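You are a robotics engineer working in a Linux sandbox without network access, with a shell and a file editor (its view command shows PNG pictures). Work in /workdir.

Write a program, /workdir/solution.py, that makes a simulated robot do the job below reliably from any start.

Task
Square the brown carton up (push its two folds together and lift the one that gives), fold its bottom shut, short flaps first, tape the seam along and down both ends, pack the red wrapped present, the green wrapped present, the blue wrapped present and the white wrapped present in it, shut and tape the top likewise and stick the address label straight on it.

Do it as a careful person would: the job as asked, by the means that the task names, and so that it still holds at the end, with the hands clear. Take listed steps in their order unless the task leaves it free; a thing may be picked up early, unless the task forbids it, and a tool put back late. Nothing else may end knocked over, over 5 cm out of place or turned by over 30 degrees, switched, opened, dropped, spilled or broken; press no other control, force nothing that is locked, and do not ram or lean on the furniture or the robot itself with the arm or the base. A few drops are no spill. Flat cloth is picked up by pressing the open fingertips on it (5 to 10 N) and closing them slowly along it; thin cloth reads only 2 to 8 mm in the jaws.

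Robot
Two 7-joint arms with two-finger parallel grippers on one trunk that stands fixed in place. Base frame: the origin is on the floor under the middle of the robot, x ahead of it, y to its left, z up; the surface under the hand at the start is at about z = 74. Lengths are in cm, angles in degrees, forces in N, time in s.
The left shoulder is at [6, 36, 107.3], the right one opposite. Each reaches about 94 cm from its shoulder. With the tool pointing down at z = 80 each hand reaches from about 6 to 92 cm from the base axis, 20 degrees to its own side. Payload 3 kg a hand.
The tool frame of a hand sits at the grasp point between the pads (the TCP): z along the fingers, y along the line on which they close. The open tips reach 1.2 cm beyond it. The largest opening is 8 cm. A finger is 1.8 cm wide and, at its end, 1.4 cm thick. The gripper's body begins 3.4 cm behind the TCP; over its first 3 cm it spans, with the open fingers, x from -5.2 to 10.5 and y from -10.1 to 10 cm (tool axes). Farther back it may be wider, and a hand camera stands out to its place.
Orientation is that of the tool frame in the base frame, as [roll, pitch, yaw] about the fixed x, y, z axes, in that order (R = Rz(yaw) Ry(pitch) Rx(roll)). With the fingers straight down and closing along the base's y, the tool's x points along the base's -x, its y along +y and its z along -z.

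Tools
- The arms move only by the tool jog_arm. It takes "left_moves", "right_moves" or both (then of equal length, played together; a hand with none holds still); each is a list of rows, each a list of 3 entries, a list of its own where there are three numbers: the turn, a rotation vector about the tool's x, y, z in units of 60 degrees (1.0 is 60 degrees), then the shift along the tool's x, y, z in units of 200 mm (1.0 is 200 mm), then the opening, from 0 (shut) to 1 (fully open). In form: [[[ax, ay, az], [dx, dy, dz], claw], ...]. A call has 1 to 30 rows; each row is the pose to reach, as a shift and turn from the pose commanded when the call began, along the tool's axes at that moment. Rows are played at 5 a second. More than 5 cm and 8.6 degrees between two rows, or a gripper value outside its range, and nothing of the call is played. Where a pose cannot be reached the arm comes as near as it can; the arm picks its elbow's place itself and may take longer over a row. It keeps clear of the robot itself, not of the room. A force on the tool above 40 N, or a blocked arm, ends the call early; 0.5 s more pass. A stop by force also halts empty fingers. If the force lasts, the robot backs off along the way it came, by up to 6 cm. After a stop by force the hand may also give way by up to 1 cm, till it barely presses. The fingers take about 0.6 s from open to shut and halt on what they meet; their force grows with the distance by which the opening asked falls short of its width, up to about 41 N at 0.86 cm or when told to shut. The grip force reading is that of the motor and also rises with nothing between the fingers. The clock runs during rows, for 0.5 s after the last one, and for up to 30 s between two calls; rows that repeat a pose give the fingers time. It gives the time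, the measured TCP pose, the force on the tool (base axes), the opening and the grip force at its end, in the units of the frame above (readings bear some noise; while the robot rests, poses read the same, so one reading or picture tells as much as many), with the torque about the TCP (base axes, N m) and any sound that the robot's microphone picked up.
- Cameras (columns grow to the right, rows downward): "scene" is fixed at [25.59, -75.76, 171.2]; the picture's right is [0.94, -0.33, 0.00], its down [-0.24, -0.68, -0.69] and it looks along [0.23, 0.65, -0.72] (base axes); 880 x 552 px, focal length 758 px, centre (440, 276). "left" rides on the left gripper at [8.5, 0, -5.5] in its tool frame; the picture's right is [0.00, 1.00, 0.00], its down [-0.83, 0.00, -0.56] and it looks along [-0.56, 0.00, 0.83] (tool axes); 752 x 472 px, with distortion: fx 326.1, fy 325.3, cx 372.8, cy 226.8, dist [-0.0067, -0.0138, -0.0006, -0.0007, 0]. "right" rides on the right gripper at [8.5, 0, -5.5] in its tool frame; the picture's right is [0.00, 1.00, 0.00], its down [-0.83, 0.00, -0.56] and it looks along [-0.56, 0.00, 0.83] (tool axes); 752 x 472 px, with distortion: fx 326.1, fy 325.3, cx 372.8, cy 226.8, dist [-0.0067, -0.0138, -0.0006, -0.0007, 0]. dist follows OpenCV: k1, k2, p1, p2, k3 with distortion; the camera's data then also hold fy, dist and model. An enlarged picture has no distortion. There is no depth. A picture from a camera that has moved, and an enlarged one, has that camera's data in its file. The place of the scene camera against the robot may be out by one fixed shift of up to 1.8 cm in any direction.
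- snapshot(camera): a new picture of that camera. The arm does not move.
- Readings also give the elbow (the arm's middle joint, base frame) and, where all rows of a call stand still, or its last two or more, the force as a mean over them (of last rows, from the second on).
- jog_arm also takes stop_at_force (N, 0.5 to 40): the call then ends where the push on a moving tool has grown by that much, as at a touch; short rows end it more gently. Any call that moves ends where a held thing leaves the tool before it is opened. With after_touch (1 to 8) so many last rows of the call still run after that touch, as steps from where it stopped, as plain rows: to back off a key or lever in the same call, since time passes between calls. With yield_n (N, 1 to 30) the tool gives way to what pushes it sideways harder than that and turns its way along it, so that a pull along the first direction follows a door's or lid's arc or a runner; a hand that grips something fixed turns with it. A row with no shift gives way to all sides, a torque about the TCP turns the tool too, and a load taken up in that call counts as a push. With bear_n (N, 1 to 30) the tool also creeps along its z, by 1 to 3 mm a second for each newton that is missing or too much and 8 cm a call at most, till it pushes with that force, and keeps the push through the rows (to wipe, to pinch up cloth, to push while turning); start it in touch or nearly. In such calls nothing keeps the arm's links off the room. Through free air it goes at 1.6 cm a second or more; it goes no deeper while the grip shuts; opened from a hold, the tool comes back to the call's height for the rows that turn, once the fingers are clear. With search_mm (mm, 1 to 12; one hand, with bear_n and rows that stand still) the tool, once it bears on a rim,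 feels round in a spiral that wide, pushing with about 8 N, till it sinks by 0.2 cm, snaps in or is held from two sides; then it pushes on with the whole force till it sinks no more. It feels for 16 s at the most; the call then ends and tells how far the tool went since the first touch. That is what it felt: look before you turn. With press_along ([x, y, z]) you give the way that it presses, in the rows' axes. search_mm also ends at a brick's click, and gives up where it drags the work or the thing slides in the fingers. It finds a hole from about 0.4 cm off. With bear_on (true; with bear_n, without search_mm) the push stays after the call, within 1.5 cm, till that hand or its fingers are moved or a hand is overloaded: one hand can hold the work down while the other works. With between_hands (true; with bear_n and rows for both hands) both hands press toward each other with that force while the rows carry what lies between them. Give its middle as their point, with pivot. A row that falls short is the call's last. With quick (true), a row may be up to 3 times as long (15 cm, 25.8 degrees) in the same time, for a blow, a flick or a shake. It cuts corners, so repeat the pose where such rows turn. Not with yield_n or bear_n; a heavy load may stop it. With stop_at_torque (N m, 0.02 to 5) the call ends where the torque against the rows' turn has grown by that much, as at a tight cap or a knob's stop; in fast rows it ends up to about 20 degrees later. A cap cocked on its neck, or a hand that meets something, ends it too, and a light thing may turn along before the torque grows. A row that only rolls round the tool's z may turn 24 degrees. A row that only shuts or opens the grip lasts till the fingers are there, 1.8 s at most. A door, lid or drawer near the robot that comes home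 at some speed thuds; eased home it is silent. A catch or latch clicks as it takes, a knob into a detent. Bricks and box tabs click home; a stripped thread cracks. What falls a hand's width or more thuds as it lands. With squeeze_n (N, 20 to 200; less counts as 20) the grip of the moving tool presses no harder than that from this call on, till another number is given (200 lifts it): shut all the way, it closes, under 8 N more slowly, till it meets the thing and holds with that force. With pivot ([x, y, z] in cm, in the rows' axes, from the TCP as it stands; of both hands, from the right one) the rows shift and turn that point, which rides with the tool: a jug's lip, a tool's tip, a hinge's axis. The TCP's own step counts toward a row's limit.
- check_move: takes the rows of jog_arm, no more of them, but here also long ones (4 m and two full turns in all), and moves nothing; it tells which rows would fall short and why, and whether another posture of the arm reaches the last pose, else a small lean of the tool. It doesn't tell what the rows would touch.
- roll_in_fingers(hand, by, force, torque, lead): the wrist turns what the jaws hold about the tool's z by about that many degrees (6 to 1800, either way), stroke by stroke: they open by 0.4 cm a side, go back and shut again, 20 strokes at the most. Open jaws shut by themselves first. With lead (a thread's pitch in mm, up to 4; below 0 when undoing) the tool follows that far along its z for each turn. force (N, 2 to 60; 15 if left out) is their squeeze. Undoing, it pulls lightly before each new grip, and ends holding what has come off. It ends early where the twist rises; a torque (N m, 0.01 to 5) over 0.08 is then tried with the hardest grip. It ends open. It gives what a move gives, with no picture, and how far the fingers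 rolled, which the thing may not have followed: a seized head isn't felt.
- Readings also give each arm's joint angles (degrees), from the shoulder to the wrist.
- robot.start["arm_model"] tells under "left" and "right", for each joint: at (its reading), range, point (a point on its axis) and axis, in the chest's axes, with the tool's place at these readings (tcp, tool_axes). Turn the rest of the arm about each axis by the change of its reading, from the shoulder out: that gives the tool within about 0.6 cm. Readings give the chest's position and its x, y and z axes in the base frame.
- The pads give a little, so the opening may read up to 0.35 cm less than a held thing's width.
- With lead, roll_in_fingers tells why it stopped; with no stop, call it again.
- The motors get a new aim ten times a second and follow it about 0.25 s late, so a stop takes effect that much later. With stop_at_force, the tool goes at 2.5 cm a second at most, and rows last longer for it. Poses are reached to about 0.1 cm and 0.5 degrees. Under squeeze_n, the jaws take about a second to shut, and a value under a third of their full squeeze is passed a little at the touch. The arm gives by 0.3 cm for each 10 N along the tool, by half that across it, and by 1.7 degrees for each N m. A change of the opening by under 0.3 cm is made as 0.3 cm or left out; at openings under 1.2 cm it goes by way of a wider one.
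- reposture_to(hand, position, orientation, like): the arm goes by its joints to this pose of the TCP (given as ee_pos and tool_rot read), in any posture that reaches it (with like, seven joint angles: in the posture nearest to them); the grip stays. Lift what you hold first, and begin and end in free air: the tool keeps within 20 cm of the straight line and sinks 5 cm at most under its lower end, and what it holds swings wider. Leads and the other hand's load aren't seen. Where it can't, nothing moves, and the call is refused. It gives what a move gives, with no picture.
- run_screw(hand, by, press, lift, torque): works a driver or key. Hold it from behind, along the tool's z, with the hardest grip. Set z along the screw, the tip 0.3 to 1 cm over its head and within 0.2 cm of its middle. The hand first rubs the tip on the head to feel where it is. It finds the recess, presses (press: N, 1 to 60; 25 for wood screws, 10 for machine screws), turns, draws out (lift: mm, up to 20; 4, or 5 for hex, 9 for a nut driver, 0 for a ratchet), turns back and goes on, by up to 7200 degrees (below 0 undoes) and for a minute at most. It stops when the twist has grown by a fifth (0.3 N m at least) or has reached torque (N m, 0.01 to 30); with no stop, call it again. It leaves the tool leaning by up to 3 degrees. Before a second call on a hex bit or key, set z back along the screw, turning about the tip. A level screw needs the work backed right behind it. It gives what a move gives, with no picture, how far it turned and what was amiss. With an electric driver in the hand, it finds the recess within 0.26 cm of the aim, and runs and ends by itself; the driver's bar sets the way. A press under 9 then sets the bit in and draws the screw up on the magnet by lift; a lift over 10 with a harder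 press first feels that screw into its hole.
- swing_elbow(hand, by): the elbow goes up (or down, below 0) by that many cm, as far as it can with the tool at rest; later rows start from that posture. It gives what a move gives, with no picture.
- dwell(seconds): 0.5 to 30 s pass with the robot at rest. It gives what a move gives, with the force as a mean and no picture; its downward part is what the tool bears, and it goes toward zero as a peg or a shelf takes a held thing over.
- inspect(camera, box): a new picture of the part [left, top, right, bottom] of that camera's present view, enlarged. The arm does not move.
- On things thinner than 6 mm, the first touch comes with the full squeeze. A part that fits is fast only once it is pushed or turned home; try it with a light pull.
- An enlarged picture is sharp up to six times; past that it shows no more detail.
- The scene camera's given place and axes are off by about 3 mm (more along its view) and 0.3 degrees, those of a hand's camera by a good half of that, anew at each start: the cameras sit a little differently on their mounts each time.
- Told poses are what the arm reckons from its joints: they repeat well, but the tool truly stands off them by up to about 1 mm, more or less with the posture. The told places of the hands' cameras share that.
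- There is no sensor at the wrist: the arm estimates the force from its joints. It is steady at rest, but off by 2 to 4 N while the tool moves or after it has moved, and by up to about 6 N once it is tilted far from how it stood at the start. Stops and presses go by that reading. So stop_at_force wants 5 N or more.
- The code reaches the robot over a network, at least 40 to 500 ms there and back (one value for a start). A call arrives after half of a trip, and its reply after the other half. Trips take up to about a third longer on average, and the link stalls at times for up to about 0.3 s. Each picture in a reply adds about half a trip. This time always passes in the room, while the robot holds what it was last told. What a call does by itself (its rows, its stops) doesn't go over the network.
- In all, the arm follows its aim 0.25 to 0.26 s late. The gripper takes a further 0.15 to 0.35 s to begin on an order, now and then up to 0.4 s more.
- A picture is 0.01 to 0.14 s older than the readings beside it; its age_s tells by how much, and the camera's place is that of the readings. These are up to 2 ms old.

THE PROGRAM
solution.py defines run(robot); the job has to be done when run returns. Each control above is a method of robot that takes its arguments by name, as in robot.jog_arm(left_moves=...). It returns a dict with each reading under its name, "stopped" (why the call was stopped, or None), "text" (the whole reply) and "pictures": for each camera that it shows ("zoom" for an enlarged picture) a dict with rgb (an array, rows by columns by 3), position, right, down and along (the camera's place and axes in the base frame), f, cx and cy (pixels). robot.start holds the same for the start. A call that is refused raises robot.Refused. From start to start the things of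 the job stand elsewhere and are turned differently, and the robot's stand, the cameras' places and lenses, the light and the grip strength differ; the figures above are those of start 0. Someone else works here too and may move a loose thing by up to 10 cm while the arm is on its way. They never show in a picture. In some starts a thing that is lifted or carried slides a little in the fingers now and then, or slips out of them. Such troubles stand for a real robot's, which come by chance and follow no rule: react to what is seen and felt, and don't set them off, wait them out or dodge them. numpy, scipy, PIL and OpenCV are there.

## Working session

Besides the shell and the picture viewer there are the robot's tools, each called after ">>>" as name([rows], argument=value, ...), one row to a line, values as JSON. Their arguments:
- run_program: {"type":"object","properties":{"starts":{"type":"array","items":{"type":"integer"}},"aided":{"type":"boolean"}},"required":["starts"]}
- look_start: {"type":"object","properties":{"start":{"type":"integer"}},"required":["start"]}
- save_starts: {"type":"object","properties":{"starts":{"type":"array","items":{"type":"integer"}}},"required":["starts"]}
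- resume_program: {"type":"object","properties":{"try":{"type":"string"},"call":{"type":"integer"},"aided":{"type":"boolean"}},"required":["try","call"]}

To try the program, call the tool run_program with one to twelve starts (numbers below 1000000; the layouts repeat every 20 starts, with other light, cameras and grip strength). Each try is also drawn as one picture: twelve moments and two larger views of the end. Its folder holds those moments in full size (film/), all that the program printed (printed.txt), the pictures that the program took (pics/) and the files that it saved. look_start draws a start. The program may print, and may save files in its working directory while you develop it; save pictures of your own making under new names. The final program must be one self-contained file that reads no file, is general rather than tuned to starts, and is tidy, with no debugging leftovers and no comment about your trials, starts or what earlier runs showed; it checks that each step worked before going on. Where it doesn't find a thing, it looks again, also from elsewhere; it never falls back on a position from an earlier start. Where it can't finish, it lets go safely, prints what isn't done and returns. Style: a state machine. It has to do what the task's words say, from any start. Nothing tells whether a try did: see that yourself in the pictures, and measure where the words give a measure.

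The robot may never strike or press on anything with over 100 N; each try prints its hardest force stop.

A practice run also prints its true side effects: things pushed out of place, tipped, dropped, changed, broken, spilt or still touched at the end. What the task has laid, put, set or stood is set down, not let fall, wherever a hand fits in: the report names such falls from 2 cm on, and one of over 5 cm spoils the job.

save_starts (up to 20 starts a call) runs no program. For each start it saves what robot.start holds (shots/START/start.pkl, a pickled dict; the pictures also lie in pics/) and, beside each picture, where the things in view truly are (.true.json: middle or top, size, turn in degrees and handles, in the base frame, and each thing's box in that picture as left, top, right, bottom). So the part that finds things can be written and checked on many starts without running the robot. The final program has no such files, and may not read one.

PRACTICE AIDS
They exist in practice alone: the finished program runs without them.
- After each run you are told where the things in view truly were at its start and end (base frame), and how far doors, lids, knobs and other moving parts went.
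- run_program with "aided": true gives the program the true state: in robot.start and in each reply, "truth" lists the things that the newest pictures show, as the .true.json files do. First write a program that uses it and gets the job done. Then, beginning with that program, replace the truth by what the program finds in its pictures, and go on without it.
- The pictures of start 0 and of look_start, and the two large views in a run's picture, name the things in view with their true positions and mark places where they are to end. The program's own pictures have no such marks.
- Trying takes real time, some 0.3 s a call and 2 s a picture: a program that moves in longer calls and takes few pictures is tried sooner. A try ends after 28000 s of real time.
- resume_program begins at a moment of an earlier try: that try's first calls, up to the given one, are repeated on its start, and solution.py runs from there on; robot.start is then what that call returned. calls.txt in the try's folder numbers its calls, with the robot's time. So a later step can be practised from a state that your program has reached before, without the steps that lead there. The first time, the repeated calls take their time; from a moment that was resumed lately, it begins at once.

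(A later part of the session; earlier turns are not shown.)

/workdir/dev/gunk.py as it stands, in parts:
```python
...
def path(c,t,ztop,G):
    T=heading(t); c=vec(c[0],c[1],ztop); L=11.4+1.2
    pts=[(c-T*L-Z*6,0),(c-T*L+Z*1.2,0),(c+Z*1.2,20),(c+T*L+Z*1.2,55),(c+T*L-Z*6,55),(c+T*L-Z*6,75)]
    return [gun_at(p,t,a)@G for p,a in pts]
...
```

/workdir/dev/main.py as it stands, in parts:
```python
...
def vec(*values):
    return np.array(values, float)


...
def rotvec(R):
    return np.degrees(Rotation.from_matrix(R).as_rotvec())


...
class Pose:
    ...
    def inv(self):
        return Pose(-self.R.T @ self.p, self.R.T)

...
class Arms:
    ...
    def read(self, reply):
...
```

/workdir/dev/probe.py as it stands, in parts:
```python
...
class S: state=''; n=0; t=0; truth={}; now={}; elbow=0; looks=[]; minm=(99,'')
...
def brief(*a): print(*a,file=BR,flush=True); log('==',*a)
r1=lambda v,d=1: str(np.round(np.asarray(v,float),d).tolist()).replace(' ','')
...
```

```bash
cd /workdir; cat dev/mock.py dev/probe.py
```

```text
"""Dry run of the job with a robot that does what it is told and finders that tell what is expected."""
import sys, pickle, glob, numpy as np, main as M
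from main import *
class Robot:
    class Refused(Exception): pass
    def __init__(s):
        s.pose={LEFT:Pose([46.7,27.7,108],down(0),8),RIGHT:Pose([40.9,-3.8,107],down(0),8)}; s.n=0; s.t=0; s.start=s.reply(); s.log=[]
    def reply(s):
        r={'stopped':None,'heard':'rip, rip'}
        for h in HANDS:
            r.update({h+'_ee_pos':s.pose[h].p,h+'_tool_rot':Rotation.from_matrix(s.pose[h].R).as_euler('xyz',degrees=True),h+'_opening':max(s.pose[h].opening,0.35),h+'_force':[0,0,0],h+'_moment':[0,0,0],h+'_grasp_force':30,h+'_joint angles':[0,0,10,0,0,0,0]})
        return r
    def jog_arm(s,**k):
        s.n+=1; p0=dict(s.pose)
        for h in HANDS:
            for row in k.get(h+'_moves',[]):
                T=p0[h]@Pose(np.array(row[1])*20,Rotation.from_rotvec(np.radians(np.array(row[0])*60)).as_matrix(),row[2]*8)
                g=s.pose[h].gap(T); assert g[0]<=5 and g[1]<=8.6,g
                s.pose[h]=T; s.log.append((h,T,s.state))
        s.t+=0.7+0.2*max(len(k.get(h+'_moves',[])) for h in HANDS)
        return s.reply()
    def dwell(s,seconds): s.t+=seconds; return s.reply()
    def reposture_to(s,**k): return s.reply()
def setup(path):
    d=pickle.load(open(path,'rb')); r=Robot(); job=Job(r); job.__dict__.update(d['job'])
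    sc=job.scene; sc.presents={n:p if isinstance(p,Present) or p is None else Present(p,vec(*PRESENTS[n])) for n,p in sc.presents.items()}
    true=dict(sc.presents); gun=sc.gun; label=sc.label
    Arms.look=lambda self,hand,hidden=(): None
    M.expect=lambda c,m: c or print('   (expect)',m)
    M.best_carton=lambda v,g: g[0]
    M.taped_share=lambda *a: 1
    M.find_gun=lambda v: gun; M.find_label=lambda v: label; M.find_label_on_lid=lambda v,g: g
    M.find_present=lambda v,n,*a: true[n]
    M.follow_flat_carton=lambda v,f: f; M.find_flat_carton=lambda v: job.scene.place_for_squaring(job.flat)
    M.find_lying_carton=lambda v,f: (*(f@vec(-7.5,0,0))[:2],f.yaw,70)
    return r,job
if __name__=='__main__':
    r,job=setup(sorted(glob.glob('/workdir/runs/059_start101/state_*.pkl'),key=lambda f:int(f.split('_')[-2]))[1])
    state=job.slide_carton
    for _ in range(40):
        r.state=state.__name__; print(r.state,r.n,round(r.t)); state=state()
        if not state: break
    print(job.done,r.n,r.t)
"""Instrumentation around dev/main.py: log.txt (calls), brief.txt (states, estimates vs truth), look_N.pkl, state_N.pkl."""
import sys, glob, pickle, shutil, time, traceback, os, numpy as np
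import main as M
from gap import armgap
from main import *
class S: state=''; n=0; t=0; truth={}; now={}; elbow=0; looks=[]; minm=(99,'')
LOG=open('log.txt','a'); BR=open('brief.txt','a')
def log(*a): print(*a,file=LOG,flush=True)
def brief(*a): print(*a,file=BR,flush=True); log('==',*a)
r1=lambda v,d=1: str(np.round(np.asarray(v,float),d).tolist()).replace(' ','')
ri=lambda v: str(np.round(np.asarray(v,float)).astype(int).tolist()).replace(' ','')
RANGE=np.array([[-164,164],[-99,99],[-164,164],[6,174],[-164,164],[-33,179],[-209,119]])
def key(t): return t['name']+(str(t['size'][0]) if t['name']=='wrapped present' else '')
call0=Arms.call
def call(self,name,**k):
    S.n+=1; f=sys._getframe(1); where=[]
    while f:
        if isinstance(f.f_locals.get('self'),Job) and f.f_code.co_name not in('run','f'): where.append('%s:%d'%(f.f_code.co_name,f.f_lineno))
        f=f.f_back
    try: r=call0(self,name,**k)
    except Trouble as e: brief(f'#{S.n} REFUSED',where[:2],str(e)[:200]); raise
    S.t=r.get('t',S.t)
    if r.get('truth'): S.now={key(t):t for t in r['truth']}; S.truth.update(S.now)
    if name in('snapshot','inspect'): log(f'#{S.n} {name} {k.get("camera")}',' '.join(where[:2])); return r
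    hands=[h for h in HANDS if h+'_moves' in k or k.get('hand')==h]
    extra=[str(r['stopped'])[:130]] if r.get('stopped') else []
    extra+=[k_+':'+str(v)[:120] for k_,v in r.items() if 'out of reach' in k_ or k_=='heard' and v]
    o=[f'#{S.n} t{S.t:.0f}',name[:3] if name!='jog_arm' else '',' '.join(where[:2])]
    for h in hands:
        if S.state=='tape' and h==RIGHT: o.append('roller'+r1(S.job.carton.frame.inv()@self.pose[h]@GUN_GRIP.inv()@GUN_ROLLER-LID*Z,2)+'FK'+ri(self.force[h]@S.job.carton.frame.R)+('B' if 'bear_n' in k else '')+'M'+r1(np.array(r['right_moment'])@S.job.carton.frame.R,2))
        o.append(f'| {h[0]}{r1(self.pose[h].p)} F{ri(self.force[h])} o{self.pose[h].opening} g{r[h+"_grasp_force"]:.0f} q{ri(self.joints[h])}')
        m=np.minimum(self.joints[h]-RANGE[:,0],RANGE[:,1]-self.joints[h])
        if m.min()<S.minm[0]: S.minm=(round(m.min()),f'{h[0]}J{m.argmin()+1}#{S.n}')
    g=armgap(self.joints[LEFT],self.joints[RIGHT])
    if g[0]<2.5: extra.append('armgap %.1f %s'%g)
    S.elbow=max(S.elbow,r['left_elbow'][1]); log(*o,*extra)
    odd=[e for e in extra if 'as much as was asked' not in e and not set(e[6:].replace(',',' ').split())<={'rip','snap'}]
    big=[h[0]+ri(self.force[h]) for h in HANDS if np.linalg.norm(self.force[h])>19]
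    if odd or big: brief(f'#{S.n}',where[:2],*odd,*big)
    return r
Arms.call=call
from gap import gap as handgap
rows0=Arms.rows
def rows(self,paths,step,turn):
    R=rows0(self,paths,step,turn); worst=(3,'')
    for row in R[::2]+R[-1:]:
        p={**self.aim,**row}
        if p[LEFT].gap(p[RIGHT])[0]<32: worst=min(worst,handgap(p[LEFT],p[RIGHT],worst[0]))
    if worst[0]<2.2 and 'fold_short' not in S.state: brief(f'#{S.n+1} gap',*worst)
    return R
Arms.rows=rows
look0=Arms.look
def look(self,hand,hidden=()):
    v=look0(self,hand,hidden); v.n=S.n
    pickle.dump(dict(hand=hand,pose=self.pose,hidden=list(hidden),colour=self.table_colour[hand],truth=S.now,position=v.position),open(f'look_{S.n}.pkl','wb'))
    return v
Arms.look=look
def true_carton(T,like):
    try:
        f=vec(*T['brown carton']['centre']); yaw=T['brown carton']['yaw']; th=T['brown carton left wall']['now']
        b=vec(*T['brown carton back wall']['centre']); c=(f+b)/2
    except KeyError: return None
    return c,wrap(yaw-like,180)+like,th
def flaps(T,z):
    e='bottom' if z>88 else 'top'
    return ri([T.get(f'brown carton {w} {e} flap',{}).get('now',999) for w in('front','back','left','right')])
fit0=M.fit_carton
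def fitc(views,guess):
    a,c,m=fit0(views,guess); c.match=m; S.last=c if not getattr(S,'last',None) or a>S.area else S.last; S.area=max(a,getattr(S,'area',-1e9)); return a,c,m
M.fit_carton=fitc
best0=M.best_carton
def best(views,guesses):
    S.last=None; S.area=-1e9; got=best0(views,guesses); c=S.last; m=c.match; p=c.params(); T=S.truth; tc=true_carton(T,p[2])
    o=[f' #{S.n} carton',r1(p[:3]),'z%.0f'%c.frame.p[2],'sh%.0f'%p[3],'L'+ri(p[4:6]),'S'+ri(p[6:]),'m%.2f'%m]
    if tc: o+=['| err',r1(c.frame.R.T@(c.frame.p-tc[0]-4.7*Z)),'%.1f'%(p[2]-tc[1]),'th%.0f'%tc[2],flaps(T,c.frame.p[2])]
    brief(*o); pickle.dump(dict(looks=[v.n for v in views],guesses=guesses,got=c,truth=dict(T)),open(f'fit_{S.n}.pkl','wb')); return got
M.best_carton=best
def spy(name,truth):
    f0=getattr(M,name)
    def f(*a,**k):
        r=r0=f0(*a,**k)
        if isinstance(r,Present):
            if not np.allclose(r.size,PRESENTS[a[1]]): brief('  tumbled',a[1],r.size)
            r=r.frame
        try: e=truth(r,*a)
        except Exception as x: e=''
        if e is not None: brief(f' #{S.n}',name,a[1] if name=='find_present' else '','NONE' if r is None else (r1([*r.p[:2],r.yaw]) if isinstance(r,Pose) else r1(r)),e)
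        return r0
    setattr(M,name,f)
def off(r,k,turn=0,per=360,d=(0,0,0),quiet=True):
    t=S.truth[k]; c=level(*t['centre'][:2],t['yaw'])@vec(*d)
    if r is None: return 'true'+r1(t['centre'])+str(t['yaw'])+' tilt'+str(t.get('tilt'))
    e=[r.p[0]-c[0],r.p[1]-c[1],wrap(r.yaw-t['yaw']-turn,per)]
    return None if quiet and max(map(abs,e[:2]))<0.5 and abs(e[2])<2.5 else 'err'+r1(e)+' z%.1f'%t['centre'][2]
spy('find_flat_carton',lambda r,*a: off(r,'brown carton',d=(7.5,0,0),quiet=False))
spy('find_lying_carton',lambda r,*a: r1(S.truth['brown carton']['centre'])+str(S.truth['brown carton']['yaw'])+' th%.0f'%S.truth['brown carton left wall']['now'])
spy('find_gun',lambda r,*a: off(r,'red tape gun'))
spy('find_label',lambda r,*a: off(r,'address label',90))
spy('find_label_on_lid',lambda r,*a: off(r,'address label',90,180,quiet=False)+' tilt%d'%S.truth['address label']['tilt'])
spy('find_present',lambda r,v,n,*a: off(r,'wrapped present%.1f'%PRESENTS[n][0],0,90 if n=='green' else 180))
def stowed(job):
    K=job.carton.frame.at_height(TABLE); o=[]
    for n,s in PRESENTS.items():
        t=S.truth.get('wrapped present%.1f'%s[0])
        if t and f'pack the {n} present' in job.done: o.append(n[0]+r1(K.inv()@vec(*t['centre']))+'t%d'%t['tilt'])
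    return ' '.join(o)
STATES='survey slide_carton square stand_up fold_short_flaps fold_long_flaps hold_flaps_shut take_gun fetch_gun tape check_taped turn_over open_long_flaps pack raise_long_flaps take_label stick_label park look_again'.split()
SOURCE=None
class Stop(BaseException): pass
def run(robot,stop=None,states=STATES,first=None):
    shutil.copy(M.__file__,'main_used.py'); job=S.job=Job(robot); state='survey'; t0=time.time()
    S.t=robot.start['t']
    if S.t>0.5:
        for f in sorted(glob.glob('/workdir/runs/*/state_*_*.pkl'),key=os.path.getmtime,reverse=True):
            if abs(float(f[:-4].split('_')[-1])-S.t)<1.5 and (not SOURCE or SOURCE in f):
                d=pickle.load(open(f,'rb'))
                if all(d['arms']['pose'][h].gap(job.arms.pose[h])[0]<0.3 for h in HANDS): break
        else: raise SystemExit('no saved state')
        job.__dict__.update(d['job']); job.arms.__dict__.update(d['arms']); S.n=d['n']; S.truth=d['truth']; state=first or d['state']
    def wrap_state(name):
        f0=getattr(Job,name)
        def f(self):
            pickle.dump(dict(job={k:v for k,v in self.__dict__.items() if k!='arms'},arms={k:v for k,v in self.arms.__dict__.items() if k!='robot'},n=S.n,truth=S.truth,state=name),open('state_%d_%.1f.pkl'%(S.n,S.t),'wb'))
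            brief(f'>{name} #{S.n} t{S.t:.0f}',stowed(self) if name in('raise_long_flaps','take_label') else '')
            S.state=name
            if stop and stop(name,self): raise Stop
            try: return f0(self)
            except Trouble as e: brief(f'TROUBLE #{S.n}',name,str(e)[:150]); raise
        f.__name__=name; setattr(Job,name,f)
    for name in states: wrap_state(name)
    try: job.run(getattr(job,state))
    except Stop: pass
    except Exception: brief(traceback.format_exc()[-900:]); raise
    finally: brief(f'END #{S.n} t{S.t:.0f} real{time.time()-t0:.0f} elbow{S.elbow:.0f}/{job.scene.left_end or 0:.0f} margin{S.minm} done{len(job.done)}')
```

```bash
cd /workdir; cat src/p6*.py; grep -n "def \|^class \|^[A-Z_, ]* = " src/p3*.py | head -70
```

```text
# ---------------------------------------------------------------- room to work in

WALL = box((0, 120), (0, 50), (0, 100))
LEAFLET = box((0, 15), (-21, 21), (0, 28.2))


def cloud(solids):
    """Points about 1.5 cm apart on the lines between each solid's corners, as far as they are low enough to hit."""
    points = []
    for solid in solids:
        first, second = np.triu_indices(len(solid))
        shares = np.linspace(0, 1, 7)[:, None, None]
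        points.append((solid[first] * shares + solid[second] * (1 - shares)).reshape(-1, 3))
    points = np.concatenate(points)
    rim = np.concatenate(solids)
    points = np.vstack([rim, points[np.unique(np.floor(points / 2.5), axis=0, return_index=True)[1]]])
    return points[points[:, 2] < TABLE + 30]


class Scene:
    """Where the things around the carton are."""

    def __init__(self):
        self.edge = self.right_end = self.left_end = None
        self.leaflet = self.gun = self.label = self.feeder = self.board = None
        self.presents = {}

    def small_things(self):
        things = [(self.feeder, FEEDER), (self.label, UNDER_LABEL), (self.board, BOARD)]
        things += [(self.gun, part) for part in (GUN_HANDLE, GUN_ROLL, GUN_NOSE)]
        things += [(present.frame, present_solid(present.size)) for present in self.presents.values() if present]
        return [(frame, solid) for frame, solid in things if frame is not None]

    def obstacles(self):
        things = self.small_things() + [(level(0, self.left_end, 0), WALL)]
        if self.leaflet:
            things.append((self.leaflet @ Pose([0, 0, 0], rot(Y, LEAFLET_LEAN)), LEAFLET))
        return things

    def clearances(self, points, carton=None):
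        """Distance of the points from each obstacle, below 0 inside it."""
        distances = []
        for frame, solid in self.obstacles() + (carton.parts() if carton else []):
            local = frame.inv() @ points
            beyond = np.maximum(solid.min(0) - local, local - solid.max(0))
            if solid is GUN_ROLL:
                beyond = np.c_[np.hypot(*(local - solid.mean(0))[:, :2].T) - 5.4, beyond[:, 2]]
            distances.append((np.linalg.norm(np.maximum(beyond, 0), axis=1) + np.minimum(beyond.max(1), 0)).min())
        return np.array(distances)

    def crowding(self, points, carton=None, room=2.5):
        return np.sum(np.maximum(room - self.clearances(points, carton), 0) ** 2)

    def best_place(self, poses, solids, yaws, wish):
        """(x, y, yaw) of a level frame in which these (hand, pose) pairs and solids have room and easy reach."""
        points = cloud(solids + [solid for _, pose in poses for solid in hand_at(pose)])
        wrists = np.array([pose @ WRIST for _, pose in poses])
        shoulders = np.array([SHOULDER[hand] for hand, _ in poses])

        def comfort(p):
            frame = level(*p, 0)
            reach = np.linalg.norm(frame @ wrists - shoulders, axis=1)
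            from_other = np.hypot(*(frame @ wrists - shoulders * (1, -1, 1))[:, :2].T)
            excess = vec((EASY_REACH[0] - reach.min()) / 4, (reach.max() - EASY_REACH[1]) / 3, 26 - from_other.min(),
                         self.edge + 15 - p[0], yaws[0] - p[2], p[2] - yaws[1])
            detour = np.sum(((p - wish) / (30, 30, 60)) ** 2)
            return -self.crowding(frame @ points) - np.sum(np.maximum(excess, 0) ** 2) - detour
        starts = box(self.edge + np.arange(15, 30, 4), wish[1] + np.arange(-12, 13, 4), np.linspace(*yaws, 4))
        tries = [climb(comfort, start, (2, 2, 4), 3) for start in sorted(starts, key=comfort)[-3:]]
        return max(tries, key=lambda result: result[1])[0]

    def place_for_squaring(self, flat):
        table = level(0, 0, 0)
        poses = [(hand, table @ beside_fold(sign, 1)) for hand, sign in SIGN.items()]
        poses.append((LEFT, level(-1, -5, 90, TABLE + 14) @ at_lying_flap(12, 0)))
        return level(*self.best_place(poses, [table @ FLAT], (-95, -72), vec(*flat.p[:2], -85)))

    def grip_for_fallen_gun(self, gun, carton):
        """The (lean, twist) at the handle's end that has room and is easy for the right arm."""
        def cost(option):
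            pose = gun @ on_gun_tail(*option)
            solids = hand_at(pose)
            reach = np.linalg.norm(pose @ WRIST - SHOULDER[RIGHT])
            excess = vec(2 * (TABLE + 0.3 - np.concatenate(solids)[:, 2].min()), (33 - reach) / 2, (reach - 75) / 2,
                         (abs(wrap(facing(pose) - 40)) - 130) / 5)
            return (self.crowding(cloud(solids), carton, 1.5) + np.sum(np.maximum(excess, 0) ** 2)
                    + 5 * (1 + pose.R[2, 2]) + option[1] / 360)
        return min(((lean, twist) for lean in range(-225, 46, 15) for twist in (0, 180)), key=cost)

    def way_to_slide(self, flat, goal):
        """Frames of the flat carton on a way that bends round what it would meet."""
        outline = cloud([FLAT])

        def way(bend):
            return [flat.toward(goal, share).moved(vec(*bend, 0) * sin(180 * share))
                    for share in np.linspace(0, 1, 13)[1:]]
        bend, _ = climb(lambda b: -sum(self.crowding(frame @ outline) for frame in way(b)) - b @ b / 4,
                        (0, 0), (2, 2), 2)
        return way(bend)

    def place_for_taping(self, z, wish):
        """For the bottom, with the carton on its flaps, there must also be room to turn it over."""
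        frame = level(0, 0, 0, z)
        guns = frame @ [gun_on_lid(*at) for at in ((0, -3.5, 0, GUN_BESIDE_WALL - 12), (14, -5, 0), (14, 4, 0),
                                                   (-12, -5, 66), (-15, -5, 30))]
        poses = [(RIGHT, gun @ GUN_GRIP) for gun in guns]
        solids = [solid for gun in guns[1:] for solid in gun_solids(gun)] + [drum(0, 0, 14, (TABLE, TABLE + 8))]
        if z == ON_FLAPS:
            poses += [(hand, squeeze_wall(sign, height, turn, 1.5)) for hand, sign in SIGN.items()
                      for height, turn in ((FLIP_GRIP_Z, 0), (FLIP_END_Z, 180))]
            solids.append(box((-11, 11), (-15.5, 15.5), (TABLE + 6, TABLE + 10)))
        return level(*self.best_place(poses, solids, (0, 21 if z == ON_FLAPS else 28), vec(*wish[:2], 15)), z)
5:PRESENTS = {'red': (7.0, 4.4, 3.4), 'green': (5.0, 5.0, 3.8), 'blue': (6.6, 4.0, 2.8), 'white': (5.6, 4.6, 3.2)}
7:BOARD = box((-9.5, 9.5), (-8.5, 8.5), (0, 0.8))
8:LABEL_Z = TABLE + 7.5
9:LABEL = box((-5.7, 5.7), (-3.8, 3.8), (0,))
10:UNDER_LABEL = box((-5.7, -3.3), (-3.8, 3.8), (-7.5, 0.5))
11:FEEDER = box((-3.3, 8.5), (-6, 6), (-7.5, 0))
12:LEAFLET_LEAN = 20
13:GUN_Z = TABLE + 2.9
14:GUN_HUB = drum(3.6, 0.87, 3.63, (2.45,))
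15:GUN_HANDLE = box((-15.3, -2.4), (-2.87, -0.69), (-1.55, 1.55))
16:GUN_NECK = box((-11, -2.4), (-2.87, -0.69), (-1.55, 1.55))
17:GUN_ROLL = drum(3.6, 0.87, 5.4, (-2.9, 2.6))
18:GUN_NOSE = box((7.5, 15.4), (-6.4, -1.5), (-2.9, 2.6))
19:GUN_PLATE = np.array([(x, y, -2.75) for x, y in ((-3.6, -2.9), (-3.6, 2.45), (6.5, 2.35), (15, -4.9), (14.3, -6))])
20:GUN_ROLLER = vec(14.15, -5.15, 0)
21:CORNERS = box((-1, 1), (-1, 1), (-1, 1))
22:FLAT = box((-18.3, 18.3), (-12.5, 12.5), (0.1, 1.0))
25:def rectangle(x0, x1, y0, y1):
29:def shade(view):
35:def cardboard(view):
39:def red_plastic(view):
43:def off_table(view):
47:def wrapping(view, name):
61:def without(plan, solids):
70:def find_table(views):
80:def find_leaflet(views, edge):
89:def follow_flat_carton(views, flat):
94:def find_flat_carton(views):
102:    def slots(frame):
109:def gun_solids(frame):
113:def find_gun(views):
122:def find_held_gun(view, guess):
124:    def frame(p):
130:def find_red(views):
137:def red_ray(view):
145:def fit_gun(views, pose_of, starts, steps):
153:    def score(pose):
172:def find_fallen_gun(views, guess=None):
183:    def pose_of(start, p):
189:def find_label(views):
195:    def paper(view):
202:def find_label_on_lid(view, guess):
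209:def find_board(views, taken):
215:def present_solid(size):
219:def ribbon_samples(size):
232:def present_match(view, paper, pose, size, ribbons):
246:def find_present(view, name, board, taken):
263:            def foot(p):
267:            def match(p):
283:def hand_solids(opening):
292:def hand_at(pose):
```

```bash
cd /workdir; cat dev/kin.py; cat /tmp/k1.py; ls runs/061_start115 | head -30
```

```text
from lib import *
import pickle
M=pickle.load(open('/workdir/shots/0/start.pkl','rb'))['arm_model']
CH=vec(0,0,107.28)
def rod(a,t):
    K=np.array([[0,-a[2],a[1]],[a[2],0,-a[0]],[-a[1],a[0],0]]); return np.eye(3)+np.sin(t)*K+(1-np.cos(t))*K@K
def fk(h,q):
    m=M[h]; R=np.eye(3); p=np.zeros(3); A=[];P=[]
    for i in range(7):
        a=unit(m['axis'][i]); c=np.array(m['point'][i]); A.append(R@a); P.append(R@c+p+CH)
        Q=rod(a,np.radians(q[i]-m['at'][i])); p=p+R@(c-Q@c); R=R@Q
    return Pose(R@np.array(m['tcp'])+p+CH,R@np.array(m['tool_axes']).T),np.array(A),np.array(P)
def ik(h,T,q,it=60,pull=0.0):
    q=np.array(q,float); lo,hi=np.array(M[h]['range']).T; mid=(lo+hi)/2; half=(hi-lo)/2
    for k in range(it):
        F,A,P=fk(h,q); e=np.r_[(T.p-F.p)/20,np.radians(rotvec(T.R@F.R.T))]
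        if np.abs(e).max()<2e-4 and k>2: break
        J=np.vstack([np.cross(A,F.p-P).T/20,A.T])
        u=(q-mid)/half; w=1/(1+ 30*np.abs(u)**8); Jw=J*w
        Ji=Jw.T@np.linalg.inv(Jw@J.T+1e-4*np.eye(6))
        g=-0.05*np.sign(u)*np.abs(u)**7*(k<it-15)
        d=Ji@e+(np.eye(7)-Ji@J)@g; d*=min(1,0.25/max(np.abs(d).max(),1e-9))
        q=np.clip(q+np.degrees(d),lo,hi)
    F,_,P=fk(h,q); return q,F.gap(T),np.min(np.minimum(q-lo,hi-q)),P
def follow(h,poses,q=None,verbose=True):
    q=np.array(M[h]['at']) if q is None else q; cur=fk(h,q)[0]; worst=(0,0,999)
    for T in poses:
        d,a=cur.gap(T); n=int(max(1,d/5,a/10)); w=[0,0,999]
        for k in range(1,n+1):
            q,g,m,P=ik(h,cur.toward(T,k/n),q); w=[max(w[0],g[0]),max(w[1],g[1]),min(w[2],m)]
        cur=T; worst=(max(worst[0],w[0]),max(worst[1],w[1]),min(worst[2],w[2]))
        if verbose: print(h[0],T,np.round(q).astype(int).tolist(),'err %.1f %.1f margin %.0f'%tuple(w),'elbow',P[3].round().tolist(),'wrist',P[5].round().tolist())
    return q,worst
import sys; sys.path.insert(0,'/workdir/dev')
from data import survey
from kin import ik,fk,M
from main import *
import kin
labs=[(T['address label']['centre'],T['address label']['yaw']) for n,ps,T in survey()]
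labs.sort(key=lambda l:l[0][0])
def at(inward,rise,p): return tool([LABEL[0,0]+inward,0,rise],rot(Y,p-90)@down(-90),4)
rng=np.random.default_rng(0)
for c,yaw in [labs[i] for i in (0,1,3,6,10,15,19)]:
    L=level(*c[:2],yaw+90,LABEL_Z); T=L@at(1,-1,45); T=kin.Pose(T.p,T.R); sols=[]
    for k in range(120):
        q0=[rng.uniform(-90,90),rng.uniform(0,70),rng.uniform(-90,90),120,rng.uniform(-160,160),rng.uniform(-30,60),rng.uniform(-180,100)]
        q,g,m,P=ik('left',T,q0,40)
        if g[0]<0.1 and g[1]<1 and q[1]>0 and q[5]>15 and P[3][2]>110: sols.append((P[3][1],P[3][2],m,q))
    sols.sort(key=lambda s:s[0]); print(c,yaw); last=-99
    for y,z,m,q in sols:
        if y>last+6 and y<50: print('   elbow y%.0f z%.0f margin %.0f'%(y,z,m),q.round().astype(int).tolist()); last=y
brief.txt
calls.txt
film
film.png
fit_121.pkl
fit_134.pkl
fit_142.pkl
fit_155.pkl
fit_163.pkl
fit_198.pkl
fit_233.pkl
fit_38.pkl
fit_47.pkl
fit_55.pkl
fit_72.pkl
fit_76.pkl
log.txt
look_11.pkl
look_12.pkl
look_120.pkl
look_121.pkl
look_133.pkl
look_134.pkl
look_14.pkl
look_141.pkl
look_142.pkl
look_146.pkl
look_149.pkl
look_15.pkl
look_155.pkl
```

```bash
cd /workdir; sed -n 105,206p src/p3*.py; cd dev; sed -i "s/    M.find_gun=lambda v: gun;/    M.find_held_gun=lambda v,g: g; M.find_gun=lambda v: gun;/" mock.py; time python3 mock.py 2>&1 | tail -50
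```

```text
        return np.median(depths, axis=1).sum()
    return max((flat, flat @ level(0, 0, 180, 0)), key=slots)


def gun_solids(frame):
    return [frame @ part for part in (GUN_HANDLE, GUN_ROLL, GUN_NOSE)]


def find_gun(views):
    """Frame of the tape gun on the table, x from its handle to its roller."""
    pattern = [(-0.5, drum(3.6, 0.87, 5.4, (0,))), (1, GUN_HUB), (1, GUN_HANDLE)]
    place, score = spot(plan_view(views, red_plastic, GUN_Z + 2), pattern, range(0, 360, 6))
    place, match = fit(views, red_plastic, lambda p: [level(*p, GUN_Z) @ part for part in (GUN_HUB, GUN_HANDLE)],
                       place, (1, 1, 4))
    return level(*place, GUN_Z) if score > 0.4 and match > 0.6 else None


def find_held_gun(view, guess):
    """The gun's frame, if it has slid or turned only a little in the jaws."""
    def frame(p):
        return guess @ tool((p[0] - 4, 0, p[1]), rot(Y, p[2]), offset=-4 * X)
    params, match = fit([view], red_plastic, lambda p: frame(p) @ [GUN_HUB, GUN_NECK], (0, 0, 0), (1.2, 0.5, 6))
    return frame(params) if match > 0.6 else None


def find_red(views):
    """Where most red plastic shows."""
    plan = cv2.blur(np.maximum(plan_view(views, red_plastic, TABLE + 4), 0), (8 * MAP_RES,) * 2)
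    _, share, _, (j, i) = cv2.minMaxLoc(plan)
    return vec(MAP_X[i], MAP_Y[j], TABLE) if share > 0.15 else None


def red_ray(view):
    """Direction to the middle of what is red in the picture, None if there is too little for the gun."""
    rows, columns = np.nonzero(cv2.erode(np.uint8((red_plastic(view) > 0.5) & view.seen), np.ones((3, 3))))
    if len(rows) < 150:
        return None
    return unit(np.append((vec(np.median(columns), np.median(rows)) - view.centre) / view.focal, 1) @ view.axes)


def fit_gun(views, pose_of, starts, steps):
    """The best of the poses pose_of(start, params), and the share of the red in the pictures that it explains."""
    maps = []
    for view in views:
        red, warm = red_plastic(view), cardboard(view)
        layers = np.dstack([0 * red, np.maximum(red, np.minimum(warm, -0.3)), 0.3 * np.minimum(warm, -red)])
        maps.append(cv2.resize(layers * view.seen[..., None], None, fx=0.5, fy=0.5, interpolation=cv2.INTER_AREA))

    def score(pose):
        total = 0
        for view, layers in zip(views, maps):
            eye, painted = pose.inv() @ view.position, np.zeros(layers.shape[:2], np.uint8)
            parts = [(GUN_ROLL, 2), (GUN_HUB * (1, 1, np.sign(eye[2])), 1)]
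            parts.insert(2 if eye[0] < -2 else 0, (GUN_HANDLE, 1))
            parts.insert(0 if eye[2] > 0 else 3, (GUN_PLATE, 0))
            for solid, layer in parts:
                view.paint(painted, pose @ solid, layer)
            total += sum(layers[..., layer][painted == layer].sum() for layer in (1, 2))
        return total
    zero = np.zeros(len(steps))
    tries = [(*climb(lambda p: score(pose_of(start, p)), zero, steps, 3), start)
             for start in sorted(starts, key=lambda start: score(pose_of(start, zero)))[-8:]]
    params, _, start = max(tries, key=lambda result: result[1])
    params, best = climb(lambda p: score(pose_of(start, p)), params, np.divide(steps, 2))
    return pose_of(start, params), best / sum(np.maximum(layers[..., 1], 0).sum() + 1 for layers in maps)


def find_fallen_gun(views, guess=None):
    """The pose of a gun that may lie on either side or lean on something."""
    rays = [(view.position, ray) for view in views if (ray := red_ray(view)) is not None]
    if len(rays) < 2:
        return None
    across = [np.eye(3) - np.outer(ray, ray) for _, ray in rays]
    middle = np.linalg.solve(sum(across), sum(a @ eye for a, (eye, _) in zip(across, rays)))
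    starts = [guess] if guess else [
        tool(middle, rot(Z, yaw) @ rot(Y, pitch) @ rot(X, roll), offset=vec(x, -1, 0)) for x in (-8, -2)
        for yaw, pitch, roll in box(range(0, 360, 20), (-30, 0, 30, 60), range(0, 360, 45))]

    def pose_of(start, p):
        return start @ tool(p[:3] - 4 * X, Rotation.from_rotvec(np.radians(p[3:])).as_matrix(), offset=-4 * X)
    gun, match = fit_gun(views, pose_of, starts, (2, 2, 2, 20, 10, 10))
    return gun if match > 0.6 else None


def find_label(views):
    """Frame of the label on its feeder, x from its free end, which faces the robot, into the feeder."""
    plan = plan_view(views, lambda view: ramp(shade(view), -0.6, 0.3), LABEL_Z)
    place, score = spot(plan, [(-1, FEEDER), (1, LABEL)], range(0, 360, 6))
    place[2], stuck = wrap(place[2], 180), rectangle(-2, 5.7, -3.8, 3.8)

    def paper(view):
        inside = view.cover([level(*place, LABEL_Z) @ stuck]) & view.seen
        return ramp(view.light, np.percentile(view.light[inside], 70) - 0.6, 0.3) if inside.any() else 0 * view.light
    place, match = fit(views, paper, lambda p: [level(*p, LABEL_Z) @ stuck], place, (0.5, 0.5, 4), rough=False)
    return level(*place, LABEL_Z) if score > 0.55 and match > 0.4 else None


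def find_label_on_lid(view, guess):
    """Frame of the label where it lies flat on the carton."""
    place, match = fit([view], lambda view: -cardboard(view), lambda p: [level(*p, guess.p[2]) @ LABEL],
                       (*guess.p[:2], guess.yaw), (0.7, 0.7, 5), rough=False)
    return level(*place, guess.p[2]) if match > 0.5 else None
slide_carton 0 0
square 5 15
stand_up 14 47
fold_short_flaps 23 69
fold_long_flaps 30 89
hold_flaps_shut 49 137
take_gun 52 145
   (expect) the tape gun was missed
tape 58 158
check_taped 96 243
turn_over 97 247
open_long_flaps 108 280
pack 113 293
   (expect) the red present was missed
   (expect) the red present slipped out
pack 129 328
   (expect) the green present was missed
   (expect) the green present slipped out
pack 144 358
   (expect) the blue present was missed
   (expect) the blue present slipped out
pack 159 388
   (expect) the white present was missed
   (expect) the white present slipped out
raise_long_flaps 174 418
fold_short_flaps 179 431
fold_long_flaps 192 464
hold_flaps_shut 211 521
take_gun 214 529
   (expect) the tape gun was missed
tape 220 542
check_taped 258 626
take_label 259 630
stick_label 266 653
park 283 691
{'tape the top', 'square the carton', 'stick the label on', 'tape the bottom', 'pack the blue present', 'fold the top', 'pack the white present', 'fold the bottom', 'pack the red present', 'pack the green present'} 284 694.6000000000001
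real	0m4.276s
user	0m4.333s
sys	0m0.072s
```

```bash
cd /workdir; cat > solution.py <<'E'
import sys; sys.path.insert(0,'/workdir/dev')
import probe
def run(robot):
    probe.run(robot,stop=lambda name,job: name=='look_again' and sum(job.setbacks.values())>6)
E
python3 - <<'E'
s=open('/workdir/dev/probe.py').read()
s=s.replace("def stowed(job):","""held0=M.find_held_gun
def held(view,guess):
    g=held0(view,guess); t=S.truth.get('red tape gun') if 'red tape gun' in S.now else None
    o=['NONE'] if g is None else [r1((guess.inv()@g).p,2),r1(rotvec((guess.inv()@g).R))]
    if g is not None and t: o+=['err',r1(g.R.T@(g.p-vec(*t['centre'])),2)]
    brief(f' #{S.n} held',*o); pickle.dump(dict(guess=guess,got=g),open(f'held_{S.n}.pkl','wb')); return g
M.find_held_gun=held
fallen0=M.find_fallen_gun
def fallen(views,guess=None):
    t0=time.time(); g=fallen0(views,guess); t=S.truth.get('red tape gun')
    brief(f' #{S.n} fallen','NONE' if g is None else r1(g.p)+' x'+r1(g.R[:,0],2)+' z'+r1(g.R[:,2],2),'true',t and (t['centre'],t['yaw'],t.get('tilt')),[v.n for v in views],'%.0fs'%(time.time()-t0)); return g
M.find_fallen_gun=fallen
def stowed(job):""")
open('/workdir/dev/probe.py','w').write(s)
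E
cd dev && python3 -c "import probe" ; rm -f log.txt brief.txt
```

```text
(no output)
```

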